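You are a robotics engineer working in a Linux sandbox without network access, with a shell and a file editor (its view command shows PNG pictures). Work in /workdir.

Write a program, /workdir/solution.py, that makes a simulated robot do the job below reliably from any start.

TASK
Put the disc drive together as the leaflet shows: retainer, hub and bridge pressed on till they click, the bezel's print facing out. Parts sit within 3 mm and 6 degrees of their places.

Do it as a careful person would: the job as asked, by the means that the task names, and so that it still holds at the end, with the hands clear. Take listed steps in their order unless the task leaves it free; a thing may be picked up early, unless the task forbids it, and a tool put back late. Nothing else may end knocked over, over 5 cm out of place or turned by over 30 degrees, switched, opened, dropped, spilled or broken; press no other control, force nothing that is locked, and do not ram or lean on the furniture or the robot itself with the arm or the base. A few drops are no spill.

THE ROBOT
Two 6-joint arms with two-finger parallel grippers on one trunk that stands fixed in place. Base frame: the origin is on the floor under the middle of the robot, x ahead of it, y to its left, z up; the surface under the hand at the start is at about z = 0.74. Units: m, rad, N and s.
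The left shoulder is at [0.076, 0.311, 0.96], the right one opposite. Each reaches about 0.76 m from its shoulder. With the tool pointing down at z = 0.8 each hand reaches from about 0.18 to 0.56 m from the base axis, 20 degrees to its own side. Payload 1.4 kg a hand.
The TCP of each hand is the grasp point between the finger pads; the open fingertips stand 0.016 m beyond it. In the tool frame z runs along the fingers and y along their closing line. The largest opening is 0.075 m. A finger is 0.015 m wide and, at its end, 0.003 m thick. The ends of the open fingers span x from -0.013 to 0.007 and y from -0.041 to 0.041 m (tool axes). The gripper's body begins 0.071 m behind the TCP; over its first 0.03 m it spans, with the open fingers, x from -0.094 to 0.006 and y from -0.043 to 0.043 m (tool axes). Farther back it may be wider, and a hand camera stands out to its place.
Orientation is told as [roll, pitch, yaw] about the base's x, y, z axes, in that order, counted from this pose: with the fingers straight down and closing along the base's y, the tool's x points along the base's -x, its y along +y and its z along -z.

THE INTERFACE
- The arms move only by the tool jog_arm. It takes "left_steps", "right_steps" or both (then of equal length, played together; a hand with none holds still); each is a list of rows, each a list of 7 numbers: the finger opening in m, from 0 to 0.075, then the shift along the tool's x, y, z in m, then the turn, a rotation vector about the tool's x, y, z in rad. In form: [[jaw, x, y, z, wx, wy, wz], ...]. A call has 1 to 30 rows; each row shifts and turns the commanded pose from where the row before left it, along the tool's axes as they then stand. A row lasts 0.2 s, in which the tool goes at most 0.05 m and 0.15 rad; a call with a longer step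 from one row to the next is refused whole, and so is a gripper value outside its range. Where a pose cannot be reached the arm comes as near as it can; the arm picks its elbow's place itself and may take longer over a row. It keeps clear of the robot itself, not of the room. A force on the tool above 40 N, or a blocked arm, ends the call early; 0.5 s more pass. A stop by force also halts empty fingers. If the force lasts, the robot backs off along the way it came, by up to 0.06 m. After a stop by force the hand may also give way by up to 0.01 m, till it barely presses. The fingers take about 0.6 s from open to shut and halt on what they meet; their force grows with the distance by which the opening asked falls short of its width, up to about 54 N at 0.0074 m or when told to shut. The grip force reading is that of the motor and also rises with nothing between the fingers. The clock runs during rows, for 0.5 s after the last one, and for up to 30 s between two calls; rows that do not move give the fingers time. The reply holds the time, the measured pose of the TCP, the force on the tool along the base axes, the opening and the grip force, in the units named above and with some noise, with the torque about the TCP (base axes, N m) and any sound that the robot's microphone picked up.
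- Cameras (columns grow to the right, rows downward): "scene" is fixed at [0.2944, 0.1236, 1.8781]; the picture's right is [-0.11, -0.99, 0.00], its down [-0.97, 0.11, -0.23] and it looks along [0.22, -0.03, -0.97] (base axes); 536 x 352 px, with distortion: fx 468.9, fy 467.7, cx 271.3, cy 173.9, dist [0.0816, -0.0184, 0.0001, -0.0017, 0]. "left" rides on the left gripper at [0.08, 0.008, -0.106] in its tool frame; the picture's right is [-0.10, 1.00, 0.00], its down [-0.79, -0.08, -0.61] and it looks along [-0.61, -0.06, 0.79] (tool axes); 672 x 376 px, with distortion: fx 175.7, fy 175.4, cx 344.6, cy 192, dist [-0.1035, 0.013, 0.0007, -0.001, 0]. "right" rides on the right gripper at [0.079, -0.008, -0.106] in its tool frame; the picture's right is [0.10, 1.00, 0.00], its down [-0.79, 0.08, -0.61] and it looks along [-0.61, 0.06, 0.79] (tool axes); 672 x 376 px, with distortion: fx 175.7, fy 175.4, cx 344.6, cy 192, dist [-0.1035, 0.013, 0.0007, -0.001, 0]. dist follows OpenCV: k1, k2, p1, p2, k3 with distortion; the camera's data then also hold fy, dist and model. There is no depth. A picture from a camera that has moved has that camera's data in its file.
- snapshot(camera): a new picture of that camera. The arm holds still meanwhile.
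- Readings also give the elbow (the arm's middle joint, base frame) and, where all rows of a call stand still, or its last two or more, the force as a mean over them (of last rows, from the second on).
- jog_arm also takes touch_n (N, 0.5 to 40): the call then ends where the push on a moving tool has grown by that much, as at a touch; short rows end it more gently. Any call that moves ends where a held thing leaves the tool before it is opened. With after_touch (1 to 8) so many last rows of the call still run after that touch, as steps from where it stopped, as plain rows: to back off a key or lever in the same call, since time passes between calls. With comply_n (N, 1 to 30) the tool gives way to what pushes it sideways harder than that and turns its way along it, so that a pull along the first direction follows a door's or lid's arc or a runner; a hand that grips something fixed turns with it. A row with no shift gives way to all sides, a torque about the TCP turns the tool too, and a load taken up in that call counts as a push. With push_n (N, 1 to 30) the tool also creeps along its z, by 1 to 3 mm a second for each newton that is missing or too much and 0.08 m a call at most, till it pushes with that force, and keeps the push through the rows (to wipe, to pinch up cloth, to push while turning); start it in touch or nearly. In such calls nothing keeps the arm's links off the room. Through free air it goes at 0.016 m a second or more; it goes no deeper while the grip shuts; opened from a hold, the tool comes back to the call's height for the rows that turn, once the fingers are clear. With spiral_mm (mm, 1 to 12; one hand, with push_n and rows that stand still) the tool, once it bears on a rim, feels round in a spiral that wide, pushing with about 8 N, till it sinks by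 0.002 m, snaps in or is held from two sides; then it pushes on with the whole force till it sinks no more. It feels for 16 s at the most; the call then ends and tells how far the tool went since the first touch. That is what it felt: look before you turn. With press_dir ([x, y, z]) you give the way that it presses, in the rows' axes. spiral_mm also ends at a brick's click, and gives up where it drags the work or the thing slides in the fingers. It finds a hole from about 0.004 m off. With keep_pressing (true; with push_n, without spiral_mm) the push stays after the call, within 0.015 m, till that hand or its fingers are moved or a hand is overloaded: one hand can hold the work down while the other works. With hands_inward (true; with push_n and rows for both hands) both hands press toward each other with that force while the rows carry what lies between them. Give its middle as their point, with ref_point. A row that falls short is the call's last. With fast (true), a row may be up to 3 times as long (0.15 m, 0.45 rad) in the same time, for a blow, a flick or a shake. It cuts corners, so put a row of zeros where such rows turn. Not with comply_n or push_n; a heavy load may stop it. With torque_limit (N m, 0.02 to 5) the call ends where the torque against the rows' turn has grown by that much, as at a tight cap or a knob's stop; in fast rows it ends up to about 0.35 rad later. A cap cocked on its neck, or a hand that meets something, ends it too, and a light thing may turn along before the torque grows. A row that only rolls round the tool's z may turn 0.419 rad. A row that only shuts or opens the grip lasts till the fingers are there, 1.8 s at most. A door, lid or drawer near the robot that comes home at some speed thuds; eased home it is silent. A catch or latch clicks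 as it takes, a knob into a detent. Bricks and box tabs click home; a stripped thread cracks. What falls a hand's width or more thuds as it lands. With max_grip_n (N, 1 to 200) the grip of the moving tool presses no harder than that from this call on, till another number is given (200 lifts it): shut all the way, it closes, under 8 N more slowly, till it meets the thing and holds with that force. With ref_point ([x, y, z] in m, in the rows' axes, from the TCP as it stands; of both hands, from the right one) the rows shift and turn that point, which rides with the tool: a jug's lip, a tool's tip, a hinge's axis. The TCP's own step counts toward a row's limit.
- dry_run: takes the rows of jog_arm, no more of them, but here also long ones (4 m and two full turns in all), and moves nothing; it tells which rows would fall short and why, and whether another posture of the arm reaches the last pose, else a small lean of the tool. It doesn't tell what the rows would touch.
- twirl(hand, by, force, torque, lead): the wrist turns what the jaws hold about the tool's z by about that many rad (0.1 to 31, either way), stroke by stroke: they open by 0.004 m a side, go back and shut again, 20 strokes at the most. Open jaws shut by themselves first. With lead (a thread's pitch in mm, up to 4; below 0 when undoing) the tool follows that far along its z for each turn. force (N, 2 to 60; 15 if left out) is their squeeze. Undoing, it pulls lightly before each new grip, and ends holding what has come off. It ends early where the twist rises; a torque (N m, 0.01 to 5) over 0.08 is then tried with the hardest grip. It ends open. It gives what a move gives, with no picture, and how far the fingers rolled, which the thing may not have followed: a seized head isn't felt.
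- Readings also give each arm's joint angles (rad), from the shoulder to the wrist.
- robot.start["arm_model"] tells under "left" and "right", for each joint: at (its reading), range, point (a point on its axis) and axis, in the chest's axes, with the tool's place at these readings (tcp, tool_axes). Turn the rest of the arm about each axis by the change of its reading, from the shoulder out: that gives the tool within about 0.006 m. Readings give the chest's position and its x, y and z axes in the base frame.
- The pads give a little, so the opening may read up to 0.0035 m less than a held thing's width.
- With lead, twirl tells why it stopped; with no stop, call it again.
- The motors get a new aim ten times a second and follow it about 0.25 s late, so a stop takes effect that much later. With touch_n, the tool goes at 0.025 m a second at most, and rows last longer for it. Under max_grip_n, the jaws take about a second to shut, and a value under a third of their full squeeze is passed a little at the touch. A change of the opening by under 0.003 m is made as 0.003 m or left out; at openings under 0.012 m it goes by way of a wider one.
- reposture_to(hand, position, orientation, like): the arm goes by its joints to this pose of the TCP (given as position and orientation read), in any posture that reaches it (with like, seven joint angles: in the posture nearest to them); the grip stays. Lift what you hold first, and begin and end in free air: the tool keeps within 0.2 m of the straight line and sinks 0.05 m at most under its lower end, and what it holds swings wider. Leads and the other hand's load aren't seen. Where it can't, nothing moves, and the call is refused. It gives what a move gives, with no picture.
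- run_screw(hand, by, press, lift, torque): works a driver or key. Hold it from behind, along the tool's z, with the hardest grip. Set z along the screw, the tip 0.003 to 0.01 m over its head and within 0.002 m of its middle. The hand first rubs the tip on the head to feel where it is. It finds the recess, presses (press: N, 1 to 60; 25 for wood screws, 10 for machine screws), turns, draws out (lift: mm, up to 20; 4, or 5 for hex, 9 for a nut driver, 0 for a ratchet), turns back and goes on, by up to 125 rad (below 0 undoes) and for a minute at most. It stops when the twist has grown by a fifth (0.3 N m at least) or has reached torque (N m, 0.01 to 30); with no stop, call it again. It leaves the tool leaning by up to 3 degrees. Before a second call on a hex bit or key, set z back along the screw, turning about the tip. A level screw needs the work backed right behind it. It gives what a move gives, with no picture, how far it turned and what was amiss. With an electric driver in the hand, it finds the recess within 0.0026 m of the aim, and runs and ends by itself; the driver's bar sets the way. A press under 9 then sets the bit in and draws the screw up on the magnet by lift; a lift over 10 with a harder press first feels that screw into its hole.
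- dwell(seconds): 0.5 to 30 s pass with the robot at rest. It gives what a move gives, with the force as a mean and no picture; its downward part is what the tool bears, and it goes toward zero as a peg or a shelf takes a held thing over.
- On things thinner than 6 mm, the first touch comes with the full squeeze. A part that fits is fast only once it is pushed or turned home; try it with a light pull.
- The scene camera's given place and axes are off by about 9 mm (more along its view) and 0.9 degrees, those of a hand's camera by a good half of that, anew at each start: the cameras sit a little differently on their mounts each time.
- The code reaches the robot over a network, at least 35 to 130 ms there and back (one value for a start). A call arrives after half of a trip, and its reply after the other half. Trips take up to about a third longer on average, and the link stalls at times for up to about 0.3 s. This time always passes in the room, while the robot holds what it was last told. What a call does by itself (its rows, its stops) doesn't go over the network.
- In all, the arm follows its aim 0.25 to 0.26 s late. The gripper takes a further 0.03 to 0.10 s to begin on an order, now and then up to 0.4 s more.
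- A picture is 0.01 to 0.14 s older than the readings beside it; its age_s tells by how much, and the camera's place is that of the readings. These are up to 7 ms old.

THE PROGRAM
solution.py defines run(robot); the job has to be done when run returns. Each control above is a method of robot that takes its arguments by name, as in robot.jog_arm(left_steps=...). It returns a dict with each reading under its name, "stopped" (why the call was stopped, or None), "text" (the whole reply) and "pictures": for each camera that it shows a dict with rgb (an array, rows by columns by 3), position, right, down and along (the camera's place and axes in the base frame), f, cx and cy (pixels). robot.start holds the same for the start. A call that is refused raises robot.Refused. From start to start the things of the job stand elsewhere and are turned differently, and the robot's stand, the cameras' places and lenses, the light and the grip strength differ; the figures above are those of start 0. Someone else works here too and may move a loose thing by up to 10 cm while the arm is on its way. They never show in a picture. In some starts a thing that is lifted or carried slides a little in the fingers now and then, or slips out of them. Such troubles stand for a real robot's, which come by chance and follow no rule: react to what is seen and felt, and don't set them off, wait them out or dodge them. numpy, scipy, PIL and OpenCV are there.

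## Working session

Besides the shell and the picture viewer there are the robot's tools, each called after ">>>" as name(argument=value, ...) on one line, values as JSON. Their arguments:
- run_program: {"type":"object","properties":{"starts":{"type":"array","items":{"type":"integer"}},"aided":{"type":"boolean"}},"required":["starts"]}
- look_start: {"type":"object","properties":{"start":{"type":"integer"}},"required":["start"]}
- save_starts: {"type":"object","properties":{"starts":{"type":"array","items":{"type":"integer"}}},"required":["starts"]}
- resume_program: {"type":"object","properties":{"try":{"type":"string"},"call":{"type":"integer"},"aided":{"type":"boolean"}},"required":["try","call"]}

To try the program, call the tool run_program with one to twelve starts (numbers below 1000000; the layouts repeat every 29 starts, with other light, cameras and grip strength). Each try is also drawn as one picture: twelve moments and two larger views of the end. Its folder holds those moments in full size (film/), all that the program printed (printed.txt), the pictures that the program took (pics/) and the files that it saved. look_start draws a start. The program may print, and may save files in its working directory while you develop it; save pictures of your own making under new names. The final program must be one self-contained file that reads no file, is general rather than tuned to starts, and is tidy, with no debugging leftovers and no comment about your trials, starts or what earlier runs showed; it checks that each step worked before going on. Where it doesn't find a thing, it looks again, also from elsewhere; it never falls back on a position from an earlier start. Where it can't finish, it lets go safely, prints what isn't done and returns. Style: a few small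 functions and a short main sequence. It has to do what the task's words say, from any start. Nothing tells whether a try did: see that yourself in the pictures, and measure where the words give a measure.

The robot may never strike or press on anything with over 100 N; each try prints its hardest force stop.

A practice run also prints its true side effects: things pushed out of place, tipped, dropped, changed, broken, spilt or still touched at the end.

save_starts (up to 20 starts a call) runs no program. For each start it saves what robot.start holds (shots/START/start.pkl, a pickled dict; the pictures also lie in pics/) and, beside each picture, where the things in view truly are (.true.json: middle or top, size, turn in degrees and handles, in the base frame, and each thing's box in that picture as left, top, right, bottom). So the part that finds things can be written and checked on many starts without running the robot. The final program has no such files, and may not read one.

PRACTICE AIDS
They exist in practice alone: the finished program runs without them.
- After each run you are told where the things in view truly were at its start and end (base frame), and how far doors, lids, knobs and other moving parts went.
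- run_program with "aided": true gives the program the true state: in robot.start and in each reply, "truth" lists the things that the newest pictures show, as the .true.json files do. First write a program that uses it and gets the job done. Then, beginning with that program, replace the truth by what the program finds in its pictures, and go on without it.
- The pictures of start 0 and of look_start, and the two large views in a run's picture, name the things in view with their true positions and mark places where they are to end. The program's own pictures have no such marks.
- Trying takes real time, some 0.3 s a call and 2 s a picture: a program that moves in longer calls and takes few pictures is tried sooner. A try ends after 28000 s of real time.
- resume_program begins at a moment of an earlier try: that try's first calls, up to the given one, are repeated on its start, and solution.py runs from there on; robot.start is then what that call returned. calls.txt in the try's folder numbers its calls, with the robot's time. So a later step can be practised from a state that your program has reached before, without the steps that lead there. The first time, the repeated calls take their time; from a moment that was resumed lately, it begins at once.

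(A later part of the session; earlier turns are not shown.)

```bash
cd /workdir && cat src/i_handle.py src/j_find.py src/k_job.py
```

```text
# ---------------------------------------------------------------- taking, seating and putting down

def tip_height(arm):
    """The height of the fingertips' lowest corner."""
    half = arm.width / 2 + 1.5 * MM
    return apply(arm.tool, list(itertools.product((-6.9 * MM, 5.3 * MM), (-half, half), TIP[2:])))[:, 2].min()


def squared(in_hand, grasp):
    """What the closing pads make of a part's pose in the hand."""
    closing = in_hand[:3, :3] @ unit(grasp.tool[:3, 1] * [1, 1, 0])
    axis = np.cross(closing, (0, 1, 0))
    middle = apply(in_hand, np.add(grasp.hold.point, (0, 0, 0 if grasp.lean else 5)) * MM)
    return pose(middle * [1, 0, 1], turn(unit(axis) * np.arcsin(norm(axis)))) @ pose(-middle) @ in_hand


class Target:
    """Follows the point where a part is to be held. A picture tells its bearing, a touch its height."""

    def __init__(self, cell, part, grasp):
        self.cell, self.part, self.grasp = cell, part, grasp
        self.point, self.eye = np.array(grasp.hold.point) * MM, None
        self.cov, self.touched = np.zeros((3, 3)), False

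    def learn(self, miss, noise, yaw):
        gain = self.cov @ np.linalg.inv(self.cov + noise)
        self.part.pose = flat(*apply(self.part.pose, self.point) + gain @ miss, yaw) @ pose(-self.point)
        self.cov = self.cov - gain @ self.cov

    def sight(self, height=0.0):
        """Take a picture; returns the tool's goal, that much higher."""
        part, view = self.part, self.cell.look(self.grasp.arm)
        eye = view.pose[:3, 3]
        drift = 6 if self.eye is None else 0.025 * norm(eye - self.eye) / MM
        self.cov, self.eye = self.cov + np.diag(np.hypot(0.4, [drift, drift, drift / 3]) * MM) ** 2, eye
        middle = np.r_[self.point[:2], part.shape.hulls[0][:, 2].max()]
        ray = unit(middle - apply(inv(part.pose), eye))
        B = part.spread(1.2 + drift, 1.2 + drift, 0.008, 0.015 + drift / 200)
        B[:3, :3] -= drift * MM * np.outer(ray, ray)
        T, quality, _ = locate(view, part.shape, part.pose, B, self.cell.scene(but=part), tries=3)
        log('  spot', part.name, quality, unstep(inv(part.pose) @ T) * 1e3, 'z', (part.pose[2, 3] - TABLE) * 1e3, tilted(view, part))  # DEV
        if quality < 0.22:
            raise Trouble(f'the {part.name} is not where it was')
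        ray = unit(apply(T, middle) - eye)
        self.learn(apply(T - part.pose, middle), (0.4 * MM) ** 2 * np.eye(3) + 0.01 * np.outer(ray, ray), yaw_of(T))
        return up(height) @ part.pose @ self.grasp.tool

    def touch(self):
        miss = tip_height(self.grasp.arm) - apply(self.part.pose, self.point)[2]
        log('  touched', miss * 1e3, 'z', (self.part.pose[2, 3] + miss - TABLE) * 1e3, 'r', norm((self.grasp.arm.tool[:3, 3] - self.grasp.arm.pivots[0])[:2]), np.sqrt(np.diag(self.cov)) * 1e3)  # DEV
        if abs(miss) > 8.5 * MM:
            raise Trouble(f'the fingers land on the {self.part.name}')
        if miss < 2 * MM or not self.touched:
            self.learn(np.array([0, 0, miss]), np.diag([1, 1, 0.1 * MM]) ** 2, yaw_of(self.part.pose))
        self.touched = True


def reach_for(cell, part, grasp):
    """Bring the open fingers around a part. Leaning fingers land short and slide in, lest they topple it."""
    arm, target = grasp.arm, Target(cell, part, grasp)
    clear = part.shape.corners[:, 2].max() - target.point[2] + 10 * MM
    short = pose(-15 * MM * bool(grasp.lean) * grasp.tool[1, 2] * part.pose[:3, 1])
    arm.jaw = grasp.opening
    go_over(cell, arm, part.pose @ grasp.tool, max(SAFE, apply(part.pose, target.point)[2] + clear + 0.04))
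    arm.glide(short @ target.sight(clear), pace=0.02)
    line_up(arm, lambda: short @ target.sight(clear), 3 * MM, 0.03)
    arm.glide(short @ part.pose @ grasp.tool @ up(-8 * MM))
    if not grasp.hold.rests:
        line_up(arm, target.sight, 1.5 * MM, 0.02)
        return
    for attempt in range(4):
        touch_down(arm, line_up(arm, lambda: short @ target.sight(), 1.2 * MM, 0.02, hover=7 * MM))
        target.touch()
        if grasp.lean:
            slide(arm, target.sight())
        off = apply(inv(arm.tool) @ target.sight(), TIP) - TIP
        log('  around', off * 1e3)  # DEV
        if norm(off * [1, 0.6, 1]) < (2.7 + 0.7 * attempt + 2 * (len(grasp.hold.yaws) == 2)) * MM:
            return
    raise Trouble(f'the fingers do not get around the {part.name}')


def take(cell, part, grasp):
    """Grip a part. Leaning fingers stay down on the table while they close and tip the part between them."""
    arm = grasp.arm
    reach_for(cell, part, grasp)
    tool = arm.tool
    if grasp.lean:
        sink(arm, grasp.opening / 2 * abs(np.sin(grasp.lean)))
    arm.grip(0, strained=bool(grasp.lean), max_grip_n=45 if part.turns or part.clicks else 25)
    part.gripped = part.in_hand = squared(inv(arm.tool if grasp.lean else tool) @ part.pose, grasp)
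    log('  gripped', arm.width * 1e3, grasp.hold.width, 'at', part.in_hand[:3, 3] * 1e3, (apply(arm.tool - tool, TIP)) * 1e3)  # DEV
    if not -4 < arm.width / MM - grasp.hold.width < 3 + 15 * abs(grasp.lean):
        raise Trouble('the fingers missed the ' + part.name)
    arm.held = part
    if grasp.lean:
        rise(arm)
        T = locate(cell.look(arm), part.shape, arm.tool @ part.gripped, spread(2, 3, 0.12, 0.05), tries=6)[0]
        log('  leaning', unstep(inv(arm.tool @ part.gripped) @ T) * 1e3, arm.width * 1e3)  # DEV
        part.gripped = part.in_hand = inv(arm.tool) @ T


def check_hold(cell, arm, view):
    """Measure where the part sits between the fingers."""
    part = arm.held
    if arm.width < 4 * MM:
        raise Trouble(f'the {part.name} slipped out')
    snug = part.spread(2, 0.3, 0.02, 0.02) if part.turns else part.spread(1.5, 0.01, 1e-4, 0)
    slid = adjoint(inv(part.gripped)) @ np.diag([1.5 * MM, 0.5 * MM, 6 * MM, 0.01, 0.1 if part.turns else 0.01, 0.01])
    (T, score), (elsewhere, rival) = (examine(view, part.shape, arm.tool @ part.gripped, B, cell.scene(but=part), 2)
                                      for B in (snug, slid))
    if rival > 1.4 * score + 0.03:
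        log('  SLID', score, rival, unstep(inv(arm.tool @ part.gripped) @ elsewhere) * 1e3)  # DEV
        T, part.gripped = elsewhere, inv(arm.tool) @ elsewhere
    T1 = T  # DEV
    T = on_hole(view, T, part.hole)
    log('  hold', score, unstep(inv(arm.tool @ part.gripped) @ T) * 1e3, 'hole', (inv(arm.tool) @ T - inv(arm.tool) @ T1)[:2, 3] * 1e3, versus(cell, view, part, T))  # DEV
    part.in_hand = inv(arm.tool) @ T


def seat_part(cell, arm, seat):
    """Thread the held part onto its seat. Where it lands on top instead, that tells its distance from the camera."""
    part, clicks = arm.held, arm.clicks
    entry = lambda height=0: cell.frame.pose @ seat @ up(part.depth * MM + height) @ inv(part.in_hand)
    sunk = lambda: (entry() - arm.tool)[2, 3]

    def measure():
        view = cell.look(arm, track=True)
        if not view.quality:
            raise Trouble('the frame is out of sight')
        check_hold(cell, arm, view)
        return entry()

    go_over(cell, arm, entry(), max(SAFE, apply(entry(0.03), TIP)[2]))
    arm.glide(up(7 * MM) @ measure())
    felt = part.in_hand[2, 3]
    for attempt in range(10):
        aside = pose(np.r_[cell.rng.normal(0, 0.7 * MM, 2), 0] * (attempt > 2))
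        tolerance, span = (0.6 * MM, part.radius) if part.turns else (0.4 * MM, 0)
        height = line_up(arm, lambda: aside @ measure(), tolerance, span, hover=5 * MM)
        if sink(arm, height + 7 * MM) > 3 * MM:
            sink(arm, 8 * MM)
        cell.jostle()
        measure()
        log(' SUNK', attempt, sunk() * 1e3, unstep(inv(cell.frame.pose @ seat) @ arm.tool @ part.in_hand) * 1e3)  # DEV
        if sunk() > 3 * MM:
            return push_home(arm, measure, clicks)
        ray = (part.in_hand - arm.mount)[:3, 3]
        amended = pose(ray * sunk() / (arm.tool[2, :3] @ ray)) @ part.in_hand
        if sunk() < -4.5 * MM or abs(amended[2, 3] - felt) > 7 * MM:
            break
        part.gripped = part.in_hand = amended
    raise Trouble(f'the {part.name} does not go on')


def push_home(arm, measure, clicks):
    """Slide the held part down to its stop and press it there; measure() gives the tool's pose at the entry."""
    part = arm.held
    left = lambda: (arm.tool - measure())[2, 3] + part.depth * MM
    for _ in range(3):
        home = up(-part.depth * MM) @ measure()
        if (arm.tool - home)[2, 3] < (5 if part.clicks else 3) * MM:
            break
        arm.glide(home, pace=0.005)
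    for force in (10, 16, 23, 29) if part.clicks else (3,):
        press(arm, force)
        if arm.clicks > clicks:
            break
    log(' HOME', arm.clicks - clicks, left() * 1e3)  # DEV
    if arm.clicks == clicks and abs(left()) > (3.5 if part.holds[0].rests else 5.5) * MM:
        raise Trouble(f'the {part.name} does not go home')


def let_go(cell, arm, by):
    cell.scene()
    arm.held = None
    arm.grip(min(arm.width + by, 0.075))
    rise(arm, max(SAFE, apply(arm.tool, TIP)[2] + 0.04))


def put_down(cell, arm, places, costs):
    part = arm.held
    cost, place = best_place(cell.relief(but=part), arm, inv(part.in_hand), places, costs)
    if not np.isfinite(cost):
        raise Trouble(f'there is no room for the {part.name}')
    log('  PUT', cost, place[:2, 3])  # DEV
    go_over(cell, arm, place @ inv(part.in_hand), max(SAFE, apply(place @ inv(part.in_hand), TIP)[2] + 0.06))
    check_hold(cell, arm, cell.look(arm))
    tool = place @ inv(part.in_hand)
    arm.glide(up(8 * MM) @ tool)
    touch_down(arm, (arm.tool - tool)[2, 3])
    let_go(cell, arm, 16 * MM)
    part.pose = flat(*part.pose[:2, 3], TABLE, yaw_of(part.pose))
# ---------------------------------------------------------------- finding the parts

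LOOKOUTS = np.array([(0.36, 0.08, 0, -0.4), (0.6, 0.09, -0.7, -0.35), (0.48, 0.19, -0.2, -0.2),
                     (0.62, 0.3, -0.6, 0), (0.36, 0.3, 0, 0)])  # x, y, pitch and yaw of the left hand


def edge_directions(seen):
    """Each cell's edge direction as a double angle, saturating with the contrast."""
    gx, gy = np.gradient(np.sqrt(seen), axis=(0, 1))
    xx, yy, xy = (gx * gx).sum(2), (gy * gy).sum(2), (gx * gy).sum(2)
    return np.dstack([xx - yy, 2 * xy]) / (xx + yy + 0.02 ** 2)[..., None]


def templates(corners, yaw):
    """Filters for the edge directions and for the inside of a convex outline."""
    size = int(norm(corners[:, :2], axis=1).max() / GRAIN) + 4
    outline = cv2.convexHull(np.int32(16 * (apply(flat(0, 0, 0, yaw), corners)[:, 1::-1] / GRAIN + size)))
    mask = cv2.fillConvexPoly(np.zeros((2 * size + 1,) * 2, np.float32), outline, 1, shift=4)
    slope = np.dstack(np.gradient(cv2.GaussianBlur(mask, (0, 0), 0.7))).reshape(-1, 2)
    edge = ((slope @ [1, 1j]) ** 2 * rarity(unit(slope), norm(slope, axis=1))).reshape(mask.shape)
    return edge.real / abs(edge).sum(), edge.imag / abs(edge).sum(), mask / mask.sum()


def candidates(views, part, things, count, allowed=1):
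    """The poses at which the outline and colour of a part's main solid match the pictures best."""
    corners, paint, yaws = part.shape.hulls[0], part.shape.solids[0][3], np.arange(0, np.pi, 0.05) if part.turns else [0]
    layers = [from_above(view, corners[:, 2].max(), things) for view in views]
    features = blend(layers, lambda seen: np.dstack([edge_directions(seen), likeness(seen, paint, 0.12)]), 0.1)
    scores = []
    for yaw in yaws:
        a, b, colour = (cv2.filter2D(features[..., i], -1, kernel, borderType=cv2.BORDER_CONSTANT)
                        for i, kernel in enumerate(templates(corners, yaw)))
        scores.append((a + b) * (0.1 + colour) * allowed)
    best, which = np.max(scores, 0), np.argmax(scores, 0)
    for _ in range(count):
        at = np.unravel_index(best.argmax(), best.shape)
        candidates.score = best[at]  # DEV
        yield flat(*CELLS[at], yaws[which[at]])
        cv2.circle(best, (int(at[1]), int(at[0])), int(abs(corners).max() / GRAIN / 2) + 3, 0, -1)


def ends_there(views, shape, T, things):
    """How much the pictures change at both ends of a long part; the edge of a mat or a sheet runs on."""
    reach = shape.corners[:, 0].max() + np.r_[-12:-3:2, 4:13:2] * MM
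    points = shape.skin[:200] * [0, 1, 1] + np.outer(np.r_[reach, -reach], (1, 0, 0))[:, None]
    change, total = 50, 100
    for view in views:
        Q = apply(inv(view.pose) @ T, points)
        seen, sight = view.colours(Q, view.among([(shape, T), *things]))
        d = np.diff(np.log(seen.reshape(2, 2, 5, -1, 3).mean(2) + 0.05), axis=1)[:, 0]
        weight = sight.reshape(2, 10, -1).all(1) / norm(Q.mean((0, 1))) ** 2
        change += (weight * -np.expm1(-0.5 * ((d.mean(2) / 0.12) ** 2 + d.var(2) / 0.03 ** 2))).sum(1)
        total += weight.sum(1)
    return min(change / total)


def rate(views, part, guess, things):
    """How surely a part lies near a guess, going by all pictures, and its pose there."""
    fits = []
    for view in views:
        weight = resemblance(view, part.shape, guess, things)[1]
        if weight > 0.15:
            T, score = examine(view, part.shape, guess, part.spread(2.5, 0.01, 1e-4, 0.02), things)
            fits.append((weight, score, unstep(inv(guess) @ T)))
    if not fits:
        return 0.0, guess
    weights, scores, ways = map(np.array, zip(*fits))
    way = np.average(ways, axis=0, weights=weights * scores ** 2 + 1e-9)
    score, T = weights @ scores / (weights.sum() + 0.2), guess @ step(way * [1, 1, 0, 0, 0, 1])
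    return score * (ends_there(views, BEZEL, T, things) if part.shape is BEZEL else 1), T


def blue_mark(views, T, things):
    """Above zero if the bezel's mark is seen where this pose has it, below if it is seen to be missing."""
    z, x = np.mgrid[3:20, 36:61]
    votes = 0.0
    for view in views:
        eye = apply(inv(T), view.pose[:3, 3]) - [0.048, 0, 0.011]
        seen, sight = view.colours(apply(inv(view.pose) @ T, np.dstack([x, 0 * x - 5, z]) * MM), view.among(things))
        size = -eye[1] / (eye @ eye)
        if sight.mean() > 0.9 and size > 0:
            blue = cv2.blur(np.log((seen[..., 2] + 0.05) / (seen[..., :2].max(2) + 0.05)), (7, 3)).max()
            blue_mark.seen.append((round(size, 1), round(float(blue), 2)))  # DEV
            votes += size ** 2 * np.clip(blue - 0.07, -0.08, 0.12)
    return votes


blue_mark.seen = []  # DEV


def find_frame(cell, views):
    """Search the table for the frame, and set both arms' readings right by it."""
    frame, fits = cell.frame, []
    guesses = [guess @ flat(0, 0, 0, yaw) for guess in candidates(views, frame, [], 3) for yaw in ACROSS]
    for guess in guesses + [frame.pose] * (frame.pose is not None):
        mounted = [(part.shape, guess @ part.in_frame) for part in cell.parts if part.in_frame is not None]
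        for view in sorted(views, key=lambda view: resemblance(view, FRAME, guess, [])[1])[-4:]:
            fits.append((*locate(view, FRAME, guess, spread(8, 8, 0.05, 0.06), mounted, tries=3)[:2], view))
    *_, (_, second, _), (T, _, best) = sorted(fits, key=lambda fit: fit[1])
    log('FRAME', [round(fit[1] * 100) for fit in fits])  # DEV
    if second < 0.45:
        raise Trouble('the frame is not to be seen')
    frame.pose = T
    cell.frame_moved(30)
    cell.track(best, T)
    for view in views:
        if view is not best:
            view.quality = cell.track(view)
    for view in views:
        view.pose = view.arm.true_pose(view.q, view.arm.error) @ view.arm.mount


def covers(part, T):
    """Whether a place lies within a part's outline."""
    return part.pose is not None and (abs(inv(part.pose) @ T)[:2, 3] < part.shape.corners.max(0)[:2] + 4 * MM).all()


def find_parts(cell, views):
    """Give each loose part the likeliest place that no other part has a better claim to."""
    loose, claims = cell.unmounted(), []
    for part in loose:
        part.pose = None
    things = cell.scene()
    cell.table = Table(views, things)
    for part in {part.name: part for part in loose}.values():
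        for guess in candidates(views, part, things, 12 if part.turns else 8, 1 - cv2.erode(cell.table.sides(), disc(0.01))):
            ways = ACROSS if part.turns == 1 else [0]
            claims += [(*rate(views, part, guess @ flat(0, 0, 0, yaw), things), part.name) for yaw in ways]
    for score, T, name in sorted(claims, key=lambda claim: -claim[0]):
        part = next((part for part in loose if part.name == name and part.pose is None), None)
        if part and score > 0.12 and not any(covers(other, T) for other in loose):
            part.pose = T
            part.score = score  # DEV
    for left, right in itertools.combinations(cell.loose(), 2):
        if left.name == right.name and left.pose[1, 3] < right.pose[1, 3]:
            left.pose, right.pose = right.pose, left.pose
    for part in cell.loose():
        if part.shape is BEZEL:
            ways = [part.pose @ flat(0, 0, 0, yaw) for yaw in ACROSS]
            part.pose = max(ways, key=lambda T: blue_mark(views, T, cell.scene(but=part)))


def survey(cell):
    """Look over the table with both hands; after a setback, from other places."""
    views = []
    for arm in cell.arms:
        for x, y, pitch, yaw in LOOKOUTS - min(cell.whim, 1) * cell.rng.uniform(0, [0.05, 0.05, 0.1, 0.2], LOOKOUTS.shape):
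            tips = flat(x, y * arm.mirror, HIGH, yaw * arm.mirror)
            go_over(cell, arm, tips @ pose(R=turn((0, pitch, 0)) @ DOWN) @ pose(-TIP), HIGH)
            if np.isscalar(arm.gain):
                arm.gain = white_balance(cell.look(arm))
            views.append(cell.look(arm))
    find_frame(cell, views)
    find_parts(cell, views)
    surveyed(cell, views)  # DEV
# ---------------------------------------------------------------- the job

def shift(cell, part):
    """Carry the frame to the bench or a part to a handy place; what is in the hand's way goes first."""
    places = (np.array([BENCH]), np.zeros(1)) if part is cell.frame else free_places(cell, part)
    grasp = plan_shift(cell, part, *places)
    for part in in_the_way(cell, part, grasp)[:1]:
        places = free_places(cell, part)
        grasp = plan_shift(cell, part, *places)
    take(cell, part, grasp)
    put_down(cell, grasp.arm, *places)
    if part is cell.frame:
        cell.frame_moved(6)
        if not cell.look(grasp.arm, track=True).quality:
            raise Trouble('the frame is not where it was put')


def on_bench(part):
    return (abs(apply(inv(BENCH) @ part.pose, part.shape.points)[:, :2]) < [0.095, 0.127]).all(1).any()


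def mount(cell, part):
    """Bring the frame and the part within easy reach if they are not, then seat the part."""
    shifts = 0
    for _ in range(20):
        off = unstep(inv(BENCH) @ cell.frame.pose)
        if norm(off[:2]) > 0.03 or abs(off[5]) > 0.2:
            shift(cell, next(filter(on_bench, cell.loose()), cell.frame))
            continue
        cost, grasp, seat = plan_seating(cell, part)
        if cost > 2 + cell.whim + shifts:
            shift(cell, part)
            shifts += 1
            continue
        log('PART', part.name, cost, grasp.arm.side, np.pi - tilt_of(grasp.tool))  # DEV
        take(cell, part, grasp)
        seat_part(cell, grasp.arm, seat)
        let_go(cell, grasp.arm, 10 * MM)
        return check_seat(cell, grasp.arm, part, seat)
    raise Trouble(f'the {part.name} cannot be brought to its seat')


def check_seat(cell, arm, part, seat):
    """A part counts as mounted once it is seen on its seat with the hand off."""
    cell.jostle()
    view = cell.look(arm, track=True)
    goal = cell.frame.pose @ seat
    T, score = examine(view, part.shape, goal, part.spread(1.5, 0.5, 0.02, 0.02), cell.scene(but=part))
    log('DONE', part.name, view.quality, score, unstep(inv(goal) @ T) * 1e3, versus(cell, view, part, goal))  # DEV
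    if score < 0.08 or norm((T - goal)[:3, 3]) > (3.5 if view.quality else 7) * MM:
        raise Trouble(f'the {part.name} is not on its seat')
    part.in_frame = seat


def recover(cell):
    """Put down what is still held, and get both hands open and up."""
    for arm in cell.arms:
        if arm.held and arm.width > 4 * MM:
            with contextlib.suppress(Trouble):
                put_down(cell, arm, *free_places(cell, arm.held))
        if arm.held or apply(arm.tool, TIP)[2] < SAFE - 0.01:
            let_go(cell, arm, 16 * MM * (arm.jaw == 0))


def persist(cell, part):
    """Mount a part. After a setback, look afresh and try it a little differently."""
    for setbacks in range(8):
        cell.whim = min(0.5 * setbacks, 2)
        try:
            log('STEP', part.name, setbacks)  # DEV
            if setbacks or part.pose is None:
                recover(cell)
                survey(cell)
            for other in cell.unmounted():
                if other.pose is None and (other is part or not setbacks and part is cell.parts[0]):
                    raise Trouble(f'the {other.name} is not to be seen')
            if part.in_frame is None:
                mount(cell, part)
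            return True
        except Trouble as trouble:
            log('TROUBLE', trouble, [f.name for f in traceback.extract_tb(trouble.__traceback__)])  # DEV
            print(f'{part.name}: {trouble}')
    return False


def run(robot):
    cell = Cell(robot, robot.start)
    for part in cell.parts:
        if not persist(cell, part):
            print('Not done:', ', '.join(part.name for part in cell.unmounted()))
            break
    with contextlib.suppress(Trouble):
        recover(cell)
        for arm in cell.arms:
            park(arm)
```

```bash
cd /workdir && cat dev.py exp/e8.py lg.sh tr.sh where.py show.py sv.py ed.py; ls runs | tail -30
```

```text
import pickle, time, os, traceback
np.set_printoptions(precision=2, suppress=True, linewidth=200)
def log(*a):
    with open('log.txt', 'a') as f:
        print(*[round(float(x), 3) if isinstance(x, (float, np.floating)) else x for x in a], file=f)
def overlay(view, z=2, crop=None, g=0.6, at=None):
    im = cv2.resize((255 * (view.rgb[..., ::-1] / 255.) ** g).astype(np.uint8), None, fx=z, fy=z, interpolation=cv2.INTER_CUBIC)
    dbgs = [d for d in getattr(view, 'shown', []) if d]
    for d in dbgs:
        for p, l in zip(d['uv'], d['l']):
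            cv2.circle(im, tuple((((p + .5) * z - .5) * 16).round().astype(int)), 12, (0, 255, 0) if l > 0.3 else (0, 0, 255), -1, cv2.LINE_AA, 4)
    if crop:
        if at is None:
            uv = dbgs[-1]['uv']; at = (uv.min(0) + uv.max(0)) / 2
        im = cv2.getRectSubPix(im, crop, tuple(float(round(a * z)) + .5 for a in at))
    return np.ascontiguousarray(im[::-1, ::-1])
def true_pose(t):
    return flat(*t['centre'][:2], t['foot_top_z'][0], np.radians(t['yaw']))
REC = []; TRUTH = {}; CALLS = [0]
PLAYS = []
def heard(arm, reply, aims):
    PLAYS.append((arm.side, np.array(aims), arm.q, arm.force, arm.width, len(REC))); CALLS[0] += 1
    CALLS[0] += 1; TRUTH['clock'] = reply['clock']
    odd = [l for l in reply['text'].split('\n') if not l.startswith(('left', 'right', 'chest', 'clock', 'stops so'))]
    if odd or reply['stopped']: log('  !!', reply['clock'], reply['stopped'], odd)
def record(cell, arm, view):
    CALLS[0] += 1
    for t in view.truth or []:
        if t['name'] == 'drive frame': TRUTH['frame'] = t
    view.n = len(REC)
    REC.append(dict(side=arm.side, q=arm.q, pose=view.pose, width=arm.width, mount=arm.mount, truth=view.truth, tf=TRUTH.get('frame'), quality=view.quality, error=arm.error,
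                    parts=[(p.pose, p.in_frame, p.in_hand if arm.held is p else None) for p in [cell.frame] + cell.parts]))
    log('    look', view.n, 'call', CALLS[0], 't', TRUTH.get('clock'), arm.side, 'q', view.quality, 'odd', round(getattr(view, 'odd', 0)), 'slack', (unstep(arm.slack) * 1e3).round(1))
def truth_of(truth, part, near):
    ts = [t for t in truth or [] if t['name'].endswith(part.name)]
    return min(ts, key=lambda t: norm(t['centre'] - near[:3, 3])) if ts else None
def versus(cell, view, part, T):
    t = truth_of(view.truth, part, T)
    if not t or 'frame' not in TRUTH: return ''
    mine = apply(inv(cell.frame.pose) @ T, (0, 0, t['size'][2] / 2)); true = apply(inv(true_pose(TRUTH['frame'])), t['centre'])
    return f"err {((mine - true) * 1e3).round(1)} true-seat {((true - [0, 0, t['size'][2] / 2]) * 1e3 - part.seat).round(1)} tilt {t['tilt']}"
def tilted(view, part):
    t = truth_of(view.truth, part, part.pose)
    return f"tilt {t['tilt']}" if t else ''
def surveyed(cell, views):
    log('SURVEY', [round(float(v.quality), 2) for v in views], *[f"{p.name[:3]} {getattr(p, 'score', 0):.2f} {p.pose[0, 3]:.3f},{p.pose[1, 3]:.3f},{np.degrees(yaw_of(p.pose)):.0f};" for p in [cell.frame] + cell.loose()])
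def recorded(main):
    def run(robot):
        try: main(robot)
        finally: pickle.dump(REC, open('rec.pkl', 'wb')); pickle.dump(PLAYS, open('plays.pkl', 'wb'))
    return run
run = recorded(run)
@recorded
def run(robot):
    cell = Cell(robot, robot.start)
    print(persist(cell, cell.parts[-1]))
#!/bin/bash
# lg.sh run_start pattern_from [n] : log from the first match on, without nudges
awk -v p="$2" '$0~p{f=1} f' runs/$1/log.txt | grep -v "nudge\|moved" | sed -E 's/^ +look ([0-9]+) call ([0-9]+) t [0-9.]+ (.)[a-z]+ q False.*/L\1c\2/; s/^ +look ([0-9]+) call ([0-9]+) t [0-9.]+ (.)[a-z]+ (q [0-9.]+ odd [0-9]+).*/L\1c\2 \4/; s/ +/ /g; s/([0-9]\.[0-9])[0-9]([] ])/\1\2/g' | awk '/^L[0-9]/{printf "%s",$0;next}1' | head -${3:-40} | cut -c1-${4:-170}
#!/bin/bash
# tr.sh run_start k n : the n log lines before the k-th trouble
./lg.sh $1 mount 100000 900 | awk -v k=$2 '{print} /^TROUBLE/{if(++c==k)exit}' | tail -${3:-20} | sed -E "s/'persist', //; s/ hole \[[^]]*\]//; s/'//g; s/\(the readings are from after the stop\)//g; s/; the commanded pose is now the measured one//g" | cut -c1-${4:-170}
from rp import *
import sys
r=Run(sys.argv[1]);last=None
for i,x in enumerate(r.R):
    for t in x['truth'] or []:
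        if t['name'].endswith(sys.argv[2]):
            k=np.r_[np.array(t['centre'])*1000,t['tilt']/2]
            if last is None or abs(k-last).max()>2.5:print(i,t['centre'],t['tilt'],t['yaw']);last=k
"""show.py run part looks... : the fit (green/red) in some looks"""
from rp import *
import sys
ims=[]
for arg in sys.argv[1:]:
    run,k,looks=arg.split(':');r=Run(run);k=int(k);p=r.parts[k]
    for i in map(int,looks.split(',')):
        v=r.view(i);T=v.r['parts'][k][0]
        if v.r['parts'][k][2] is not None:T=v.tool@v.r['parts'][k][2]
        if os.environ.get('NOFIT'):draw(v,p.shape,T,r.scene(i,k))
        else:
            F,q,_=locate(v,p.shape,T,p.spread(3,2,.02,.03),r.scene(i,k),tries=3);print(i,round(q,2),unstep(inv(T)@F)*1e3)
        z=float(os.environ.get('Z',2));ims.append(overlay(v,z,(500,500)))
grid(ims,min(len(ims),3))
"""replay of recorded surveys"""
from lib import *
import lib,glob
from plot import grid
lib.log=lambda *a:None
class Fake:
    def snapshot(s,camera): return dict(pictures={camera:s.o['picture']},truth=s.o['truth'],text='')
def starts():return sorted({int(f.split('start')[1].split('/')[0]) for f in glob.glob('runs/*/survey.pkl')}-set(range(58)))
def load(s):
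    st,out=pickle.load(open(sorted(glob.glob(f'runs/*_start{s}/survey.pkl'))[-1],'rb'));f=Fake();c=Cell(f,st);views=[];truth={}
    for o in out:
        for t in o['truth']:truth[t['name'],tuple(np.round(t['centre'],2))]=t
    for a in c.arms:
        mine=[o for o in out if o['side']==a.side]
        for i,o in enumerate(mine[-1:]+mine[::-1] if s<70 else mine):
            f.o=o;a.q=o['q'];a.width=o['width'];v=c.look(a)
            if i:views.append(v)
            else:a.gain=white_balance(v)
    return c,views,list(truth.values())
def show(im):
    im=np.nan_to_num(im)
    if im.ndim==2:im=np.dstack([im]*3)
    return np.ascontiguousarray((np.clip(im,0,1)*255).astype(np.uint8)[::-1,::-1,::-1])
def cached(s):
    c,V,tr=load(s);f=f'v/frame{s}.pkl'
    if os.path.exists(f):
        c.frame.pose,errs,poses=pickle.load(open(f,'rb'))
        for a,e in zip(c.arms,errs):a.error=e
        for v,p in zip(V,poses):v.pose=p
    else:
        find_frame(c,V);pickle.dump((c.frame.pose,[a.error for a in c.arms],[v.pose for v in V]),open(f,'wb'))
    return c,V,tr
def sub(f,*pairs):
    s=open(f).read()
    for a,b in pairs:
        assert a in s,(f,a);s=s.replace(a,b)
    open(f,'w').write(s)
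def between(f,a,b,new):
    s=open(f).read();i=s.index(a);j=s.index(b,i) if b else len(s);open(f,'w').write(s[:i]+new+s[j:])
020_start83
020_start84
020_start85
020_start86
021_start203
021_start210
021_start216
021_start217
021_start220
021_start221
021_start223
021_start225
021_start226
021_start228
021_start229
021_start230
022_start238
022_start246
022_start249
022_start252
022_start257
022_start258
022_start281
022_start286
023_start238
023_start249
023_start257
023_start258
023_start267
023_start286
```

```bash
cd /workdir && cat rp.py && ./lg.sh 023_start286 STEP 90 200; python3 where.py 023_start286 bezel
```

```text
"""replay helpers for recorded runs"""
from lib import *
import glob, json
from plot import panel, grid
class Run:
    def __init__(s, d):
        s.d = glob.glob('runs/' + d)[0]; s.R = pickle.load(open(s.d + '/rec.pkl', 'rb'))
        s.files = [f for f in sorted(glob.glob(s.d + '/pics/*.png'), key=lambda f: int(os.path.basename(f).split('_')[0])) if '/000_' not in f and 'scene' not in f]
        s.parts = [frame_part()] + leaflet()
    def pic(s, i):
        f = s.files[i]; p = json.load(open(f[:-3] + 'json')); p['rgb'] = cv2.imread(f)[..., ::-1].copy(); return p
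    def view(s, i):
        r = s.R[i]; v = View(s.pic(i)); v.pose = r['pose']; eye = inv(r['mount']); v.r = r
        v.hand = [(gripper_shape(r['width'], 1 if r['side'] == 'left' else -1), eye), (PALM, eye)]; v.tool = v.pose @ eye; v.truth = r['truth']
        return v
    def scene(s, i, but=None):
        return [(p.shape, a[0]) for k, (p, a) in enumerate(zip(s.parts, s.R[i]['parts'])) if k != but and a[0] is not None]
def draw(view, shape, T, others=(), l=1):
    eye = inv(view.pose); P, uv, *_ = view.outline(shape, eye @ T, view.hand + [(s, eye @ t) for s, t in others])
    view.__dict__.setdefault('shown', []).append(dict(uv=uv, l=np.full(len(uv), l)))
def px(view, P): return view.pixels(apply(inv(view.pose), P))
def held(v): return next((k for k, a in enumerate(v.r['parts']) if a[2] is not None), None)
STEP bezel 0
L0c5L1c6L2c9L3c12L4c15L5c18L6c23L7c24L8c27L9c30L10c33L11c36FRAME [42, 49, 40, 37, 65, 63, 60, 55, 26, 15, 23, 21, 13, 18, 31, 19, 11, 21, 20, 22, 14, 16, 24, 22]
SURVEY [0.57, 0.61, 0.62, 0.0, 0.6, 0.53, 0.55, 0.54, 0.63, 0.5] fra 0.0 0.615,-0.003,-89; blu 0.3 0.439,0.156,-0; blu 0.3 0.368,0.146,-0; ora 0.3 0.734,0.281,0; ora 0.2 0.454,0.118,-0; whi 0.5 0.514,
SHIFT retainer right (0, 0, 0) tilt 0.3 lean 0.0 cost 0.604 0.228 elbow 1.212 [ 0.4 -0.0]
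L12c39 spot retainer 0.644 [ 1.2 0.0 0.0 -0.5 -0.4 0. ] z 0.0 tilt 0
L13c42 spot retainer 0.514 [-0.1 0.4 -0.8 0.0 -0.9 0. ] z 0.103 tilt 0
 line_up 0 height -0.976 off [ 1.9 0.2 0.2 0.0 -8.4 -0.8]
L14c45 spot retainer 0.385 [ 0.2 0.2 -0.2 0.2 -0.8 0. ] z -0.523 tilt 0
 line_up 0 height 9.634 off [ 5.8 2.7 0.7 9.5 -23.4 -1.3]
L15c48 spot retainer 0.431 [ 0.7 0.0 -0.2 -0.3 -1.2 0. ] z -0.557 tilt 0
 line_up 1 height 9.611 off [ 1.1 0.4 0.1 1.3 -4.7 -0.2]
 sink 15.611 short 6.384 [ 0. 19. 0. -1. -2. 0.]
 touched 0.125 z -0.285 r 0.498 [2.1 0.3 1.6]
L16c51 spot retainer 0.312 [-0.1 0.0 -1.0 0.3 0.5 0. ] z -0.285 tilt 0
 around [-0.1 -0.1 0.4]
 gripped 12.5 14 at [ 3.3 0. 16.5 ] [1.5 0.2 1.0]
 PUT 0.228 [0.2 0.1]
L17c58 hold 0.158 [-1.0 -0. -0. 0. 0. 0. ] hole [0. 0.] err [-1.3 -2.9 0.8] true-seat [-155. -286.7 46.5] tilt 1
 sink 14.089 short 5.746 [ 0. 18. 0. 0. 0. 0.]
SHIFT hub left (0, 0, 0) tilt 0.1 lean 0.0 cost 0.343 0.122 elbow 1.232 [0.4 0.0]
L18c73 spot hub 0.613 [ 1.2 0.1 -1.4 0.2 0.5 -0. ] z 0.0 tilt 0
L19c76 spot hub 0.544 [ 1.5 -1.1 -0.5 -0.2 -2.6 -0. ] z 0.022 tilt 0
 line_up 0 height -1.642 off [ 2.0 -1.6 0.0 -6.4 -7.6 -1.3]
L20c79 spot hub 0.481 [ 0.4 -0.0 -1.8 -2.1 -2.5 0. ] z 0.639 tilt 0
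 line_up 0 height 9.765 off [ 3.1 -2.6 0.0 -10.2 -11.9 -1.2]
L21c82 spot hub 0.486 [ 1.1 -0.5 -0.5 -0.9 -1.2 0. ] z 0.063 tilt 0
 line_up 1 height 10.578 off [-1. 0.6 -0.0 2.2 3.9 -1.2]
L22c85 spot hub 0.502 [ 0.5 -0.1 -1.5 -0.5 -2.4 -0. ] z 0.289 tilt 0
 line_up 2 height 9.403 off [-0.5 0.1 -0.0 0.4 2.1 -1.2]
 sink 15.403 short 5.263 [ 0. 21. 2. -2. 0. 0.]
 touched -0.752 z -0.696 r 0.471 [1.5 0.5 1.9]
L23c88 spot hub 0.419 [ 0.5 0.1 -1.8 -1.7 -3.2 0. ] z -0.694 tilt 0
 around [0.2 0.0 0.2]
 gripped 26.7 28 at [ 1.2 -0. 16.3] [ 1.5 -1.0 1.8]
 PUT 0.122 [0.2 0.2]
L24c95 hold 0.235 [-0.7 0.1 -0. 0. 0. -0. ] hole [0. 0.] err [ 2.2 -3.7 1.3] true-seat [-215.6 -327.3 47.5] tilt 0
 sink 13.249 short 6.287 [ 1. 37. -10. 11. 0. 0.]
SHIFT frame left (-68.3, 6, 27) tilt 0.7 lean 0.0 cost 1.197 0.243 elbow 1.193 [ 0.6 -0. ]
L25c108 spot frame 0.596 [-0.3 1.7 3. 4. -6.8 3.8] z 0.022 tilt 0
L26c111 spot frame 0.5 [ 0.7 -3.0 2.8 1.6 -3.7 -0.6] z 0.433 tilt 0
 line_up 0 height -4.907 off [ 0.8 0.0 0.5 2.7 -3.8 -2.6]
L27c114 spot frame 0.578 [-0.3 -2.5 2.3 2.6 -2.8 1.2] z 0.898 tilt 0
 line_up 1 height -4.843 off [ 0.5 0.0 0.3 2.3 -2.3 -2.6]
L28c117 spot frame 0.576 [-0.2 -2.8 1.7 2.0 -2.6 -0.4 ] z 1.057 tilt 0
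 line_up 2 height 0.363 off [ 0.1 0.1 0.1 3.0 -0.7 -3.0]
L29c120 spot frame 0.5 [-0.0 -3.9 0.8 -0.9 -1. -1.1] z 0.956 tilt 0
 line_up 0 height 22.732 off [ 12.7 -4.2 15.8 -6.3 -42.8 -1.9]
L30c123 spot frame 0.542 [ 0.2 -4.7 3.1 -0.0 -1.0 -1.6] z -0.423 tilt 0
 line_up 1 height -3.503 off [-3.2 1.9 -2.3 9.1 15.2 0.1]
L31c126 spot frame 0.559 [ 0.1 -3.7 3.3 1.8 -1.8 0.6] z 0.4 tilt 0
 line_up 2 height -3.774 off [-1.2 0.5 -0.8 2.1 5.8 0.8 ]
 gripped 12.7 12.5 at [ 26.9 -68.3 28.2] [0.1 0.2 0.0]
 PUT 0.235 [0.3 0. ]
L32c133 hold 0.5 [ 0.1 -4.0 2.2 1.5 -4.7 -7.4] hole [0. 0.] err [ 0. -4.1 -3.7] true-seat [0. 0. 6.] tilt 3
 sink 10.7 short 6.439 [ 2. 16. 2. -19. -2. 10.]
L33c142 q 0.603 odd 2SHIFT bezel right (0, 0, 0) tilt 0.7 lean 0.7 cost 3.822 0.787 elbow 0.757 [ 0.7 -0.2]
L34c149 spot bezel 0.482 [3.2 4.1 2.5 7.9 6.3 9.9] z 0.0 tilt 0
L35c152 spot bezel 0.369 [-1.5 -1.4 -0.7 12.0 -4.7 -8.1 ] z 0.452 tilt 0
 line_up 0 height -0.467 off [-0.9 3.2 0.3 28.9 6.4 -6.5]
L36c155 spot bezel 0.402 [-0.8 0.5 1.4 11.2 -3.6 1.5] z -0.661 tilt 0
 line_up 1 height 1.749 off [ 2.0 0.3 1.7 -3.2 -12. 6.6]
L37c158 spot bezel 0.285 [-2.5 -1.3 0.3 10.1 -9.3 19.3] z -0.482 tilt 0
 line_up 0 height 38.559 off [ 19.9 3.9 32.9 1.8 -66.2 22.5]
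L38c161 spot bezel 0.303 [ -2.1 -2.2 1.1 9.5 -13.3 -3.1] z -2.184 tilt 0
 line_up 1 height 8.169 off [ 1.7 0.1 1.4 2.9 -8.0 -2.8]
L39c164 spot bezel 0.321 [-1.0 -1.8 3.1 7.9 -8.6 3.6 ] z -2.867 tilt 0
 line_up 2 height 7.999 off [-2.3 0.5 -1.8 -2.7 10.4 8.0]
L40c167 spot bezel 0.297 [ -2.3 -1.5 0.6 21.0 -16.5 -7.9] z -2.216 tilt 0
 line_up 3 height 8.365 off [ 1.6 -0.6 1.1 5.6 -5.4 -12.2]
L41c170 spot bezel 0.322 [ -1.7 -1.7 1.5 17.9 -15.4 -0.0] z -3.056 tilt 0
 line_up 4 height 8.501 off [-0.2 -0.4 -0.3 1.2 2.4 -4.8]
 sink 14.501 short 8.727 [-2. 9. 0. -1. -1. 0.]
 touched 3.728 z 0.456 r 0.671 [1.6 1.6 1.6 ]
L42c173 spot bezel 0.217 [ 1.0 1.2 -0.9 3.8 14.3 -15.3] z 0.441 tilt 0
TROUBLE the bezel is not where it was ['persist', 'mount', 'shift', 'take', 'reach_for', 'sight']
STEP bezel 1
L43c184L44c187L45c190L46c193L47c196L48c201L49c204L50c207L51c210L52c213FRAME [39, 35, 35, 36, 66, 60, 61, 59, 12, 12, 15, 12, 31, 13, 20, 16, 30, 15, 20, 15, 23, 11, 17, 12, 66, 60, 60, 59]
SURVEY [0.6, 0.0, 0.0, 0.0, 0.67, 0.59, 0.66, 0.6, 0.0, 0.6] fra 0.0 0.343,0.003,-90; blu 0.3 0.439,0.158,0; blu 0.3 0.368,0.147,0; ora 0.3 0.736,0.283,0; ora 0.2 0.454,0.119,0; whi 0.5 0.514,-0.285,0
SHIFT bezel right (0, 0, 0) tilt 0.751 lean -0.7 cost 4.471 0.741 elbow 0.745 [ 0.7 -0.2 ]
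L53c216 spot bezel 0.433 [ 1.0 0.0 1.8 -2.9 -0.8 34.3] z 0.0 tilt 0
L54c219 spot bezel 0.368 [ 0.2 -0.3 1.9 7.0 -4.8 8.3] z 0.102 tilt 0
 line_up 0 height -1.876 off [ -0.8 -0.6 -0.7 -10.8 2.5 7.9]
L55c222 spot bezel 0.329 [ 2.6 0.6 -0.3 16.3 -2.2 -4.5] z 1.414 tilt 0
 line_up 0 height 36.146 off [ 17.7 3.8 28.5 23.7 -53.9 -9.2]
L56c225 spot bezel 0.297 [ 0.3 -1.6 0.5 16.7 -7.7 -5.5] z -0.275 tilt 0
 line_up 1 height -1.603 off [-4.7 -1.2 -9.5 -0.2 14.3 -6.2 ]
L57c228 spot bezel 0.317 [ 2.4 0.5 0.7 14.0 1.7 3.6] z 0.308 tilt 0
 line_up 2 height 10.354 off [ 0.3 -0.7 0.2 -7.9 -2.9 3.4]
 sink 16.354 short 7.963 [ 0. 13. 0. -1. 0. -2.]
 touched 2.447 z 2.6 r 0.669 [0.9 2.0 1.2]
0 [0.734, -0.205, 0.755] 0 -89.0
65 [0.736, -0.206, 0.822] 39 -88.0
66 [0.29, -0.198, 0.843] 22 -121.0
67 [0.285, -0.199, 0.745] 90 -125.0
```

```bash
cd /workdir && ./lg.sh 023_start286 "look 57 " 40 200; NOFIT=1 python3 show.py 023_start286:13:41,42,58,64,65,66
```

```text
L57c228 spot bezel 0.317 [ 2.4 0.5 0.7 14.0 1.7 3.6] z 0.308 tilt 0
 line_up 2 height 10.354 off [ 0.3 -0.7 0.2 -7.9 -2.9 3.4]
 sink 16.354 short 7.963 [ 0. 13. 0. -1. 0. -2.]
 touched 2.447 z 2.6 r 0.669 [0.9 2.0 1.2]
L58c231 spot bezel 0.334 [ -0.8 0.7 -1.8 22.2 -10.2 -3.5] z 2.595 tilt 0
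L59c234 spot bezel 0.333 [-0.1 0.8 -1.8 18.8 -5.7 -0.1] z 2.168 tilt 0
 around [ 4.8 0.3 -1.7]
L60c235 spot bezel 0.341 [-0.6 0.8 -1.0 17.6 -6.0 -1.7 ] z 1.514 tilt 0
 line_up 0 height -40.851 off [-20.4 -7.0 -41.2 -25.8 61.2 -12.4]
L61c238 spot bezel 0.342 [-2.5 1.4 1.2 20.1 -5.2 2.8] z 1.258 tilt 0
 line_up 1 height -37.498 off [-20.3 -7.6 -41.0 -29.7 62.5 -13.3]
L62c241 spot bezel 0.3 [-1.4 2.1 0.4 18.6 -6.2 0.3] z 2.519 tilt 0
 line_up 2 height 10.814 off [ 1.0 0.6 1. 5.8 -4.8 -2.2 ]
 sink 16.814 short 4.929 [ 0. 18. 0. 0. 0. 0.]
 touched -1.205 z 2.075 r 0.665 [0.5 0.9 0.6]
L63c244 spot bezel 0.333 [ 0.0 -0.1 -2.0 20.6 -7.8 0.2 ] z 2.107 tilt 0
L64c247 spot bezel 0.3 [ 0.5 0.5 -0.6 19.8 -5.3 -3.2] z 1.398 tilt 0
 around [0.1 0.6 0.2]
 sink 16.105 short 14.826 [ 0. 2. 0. 0. 0. -2.]
 gripped 9.2 10 at [ 4.2 0. 18.8] [ -0.4 -0.1 -10.2]
L65c254 leaning [ -0.9 1.2 -7.6 375.9 115.8 -33.5] 9.2
 PUT 0.374 [ 0.2 -0.1]
L66c259 hold 0.3 [-4.3 -0.3 0.1 13.9 12.3 4.5] hole [0. 0.] err [-6.9 -4. -1.6] true-seat [201. 45. 85.] tilt 22
 sink 12.949 short 6.359 [ -5. 38. -8. 3. -23. 0.]
PART bezel 0.467 right 0.15
L67c270 spot bezel 0.365 [ 2.7 2.5 -2.0 8.4 -2.2 0.8] z 0.0 tilt 90
L68c273 spot bezel 0.3 [ 2.0 1.5 0.4 22.2 2.1 -7.6] z -0.273 tilt 90
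 line_up 0 height 0.481 off [ 2.5 0.4 -0.0 -0.1 -10.8 -12.2]
L69c276 spot bezel 0.273 [ 1.5 -1.8 -2.6 3.5 1.3 34.1] z -1.298 tilt 90
 line_up 0 height 10.827 off [ 9.8 5.7 -0.3 25.1 -35.9 32.8 ]
L70c279 spot bezel 0.296 [ 0.8 2.3 0.2 15.7 6.6 -19.7] z -4.241 tilt 90
 line_up 1 height 7.8 off [ 2.3 0.1 0.0 -1.6 -10.3 -16.0]
L71c282 spot bezel 0.296 [ 1.2 1.4 1.3 17.4 4.9 -4.0] z -5.057 tilt 90
 line_up 2 height 7.886 off [ 1.0 0.0 0.0 -0.6 -4.4 -5.0]
 sink 13.886 short 9.942 [ -2. 24. -11. 14. -1. -2.]
 touched 3.665 z -1.349 r 0.242 [0.9 1.6 1.6]
L72c285 spot bezel 0.267 [-0.4 0.6 0.6 10.2 2.3 5.4] z -1.363 tilt 90
 around [ 6.2 0.7 -1.0]
L73c286 spot bezel 0.281 [-0.0 0.4 0.2 9.5 2.5 -1.1] z -1.132 tilt 90
 line_up 0 height -3.429 off [ -6.9 -6.3 -3.3 -18.5 7.3 -0.7 ]
```

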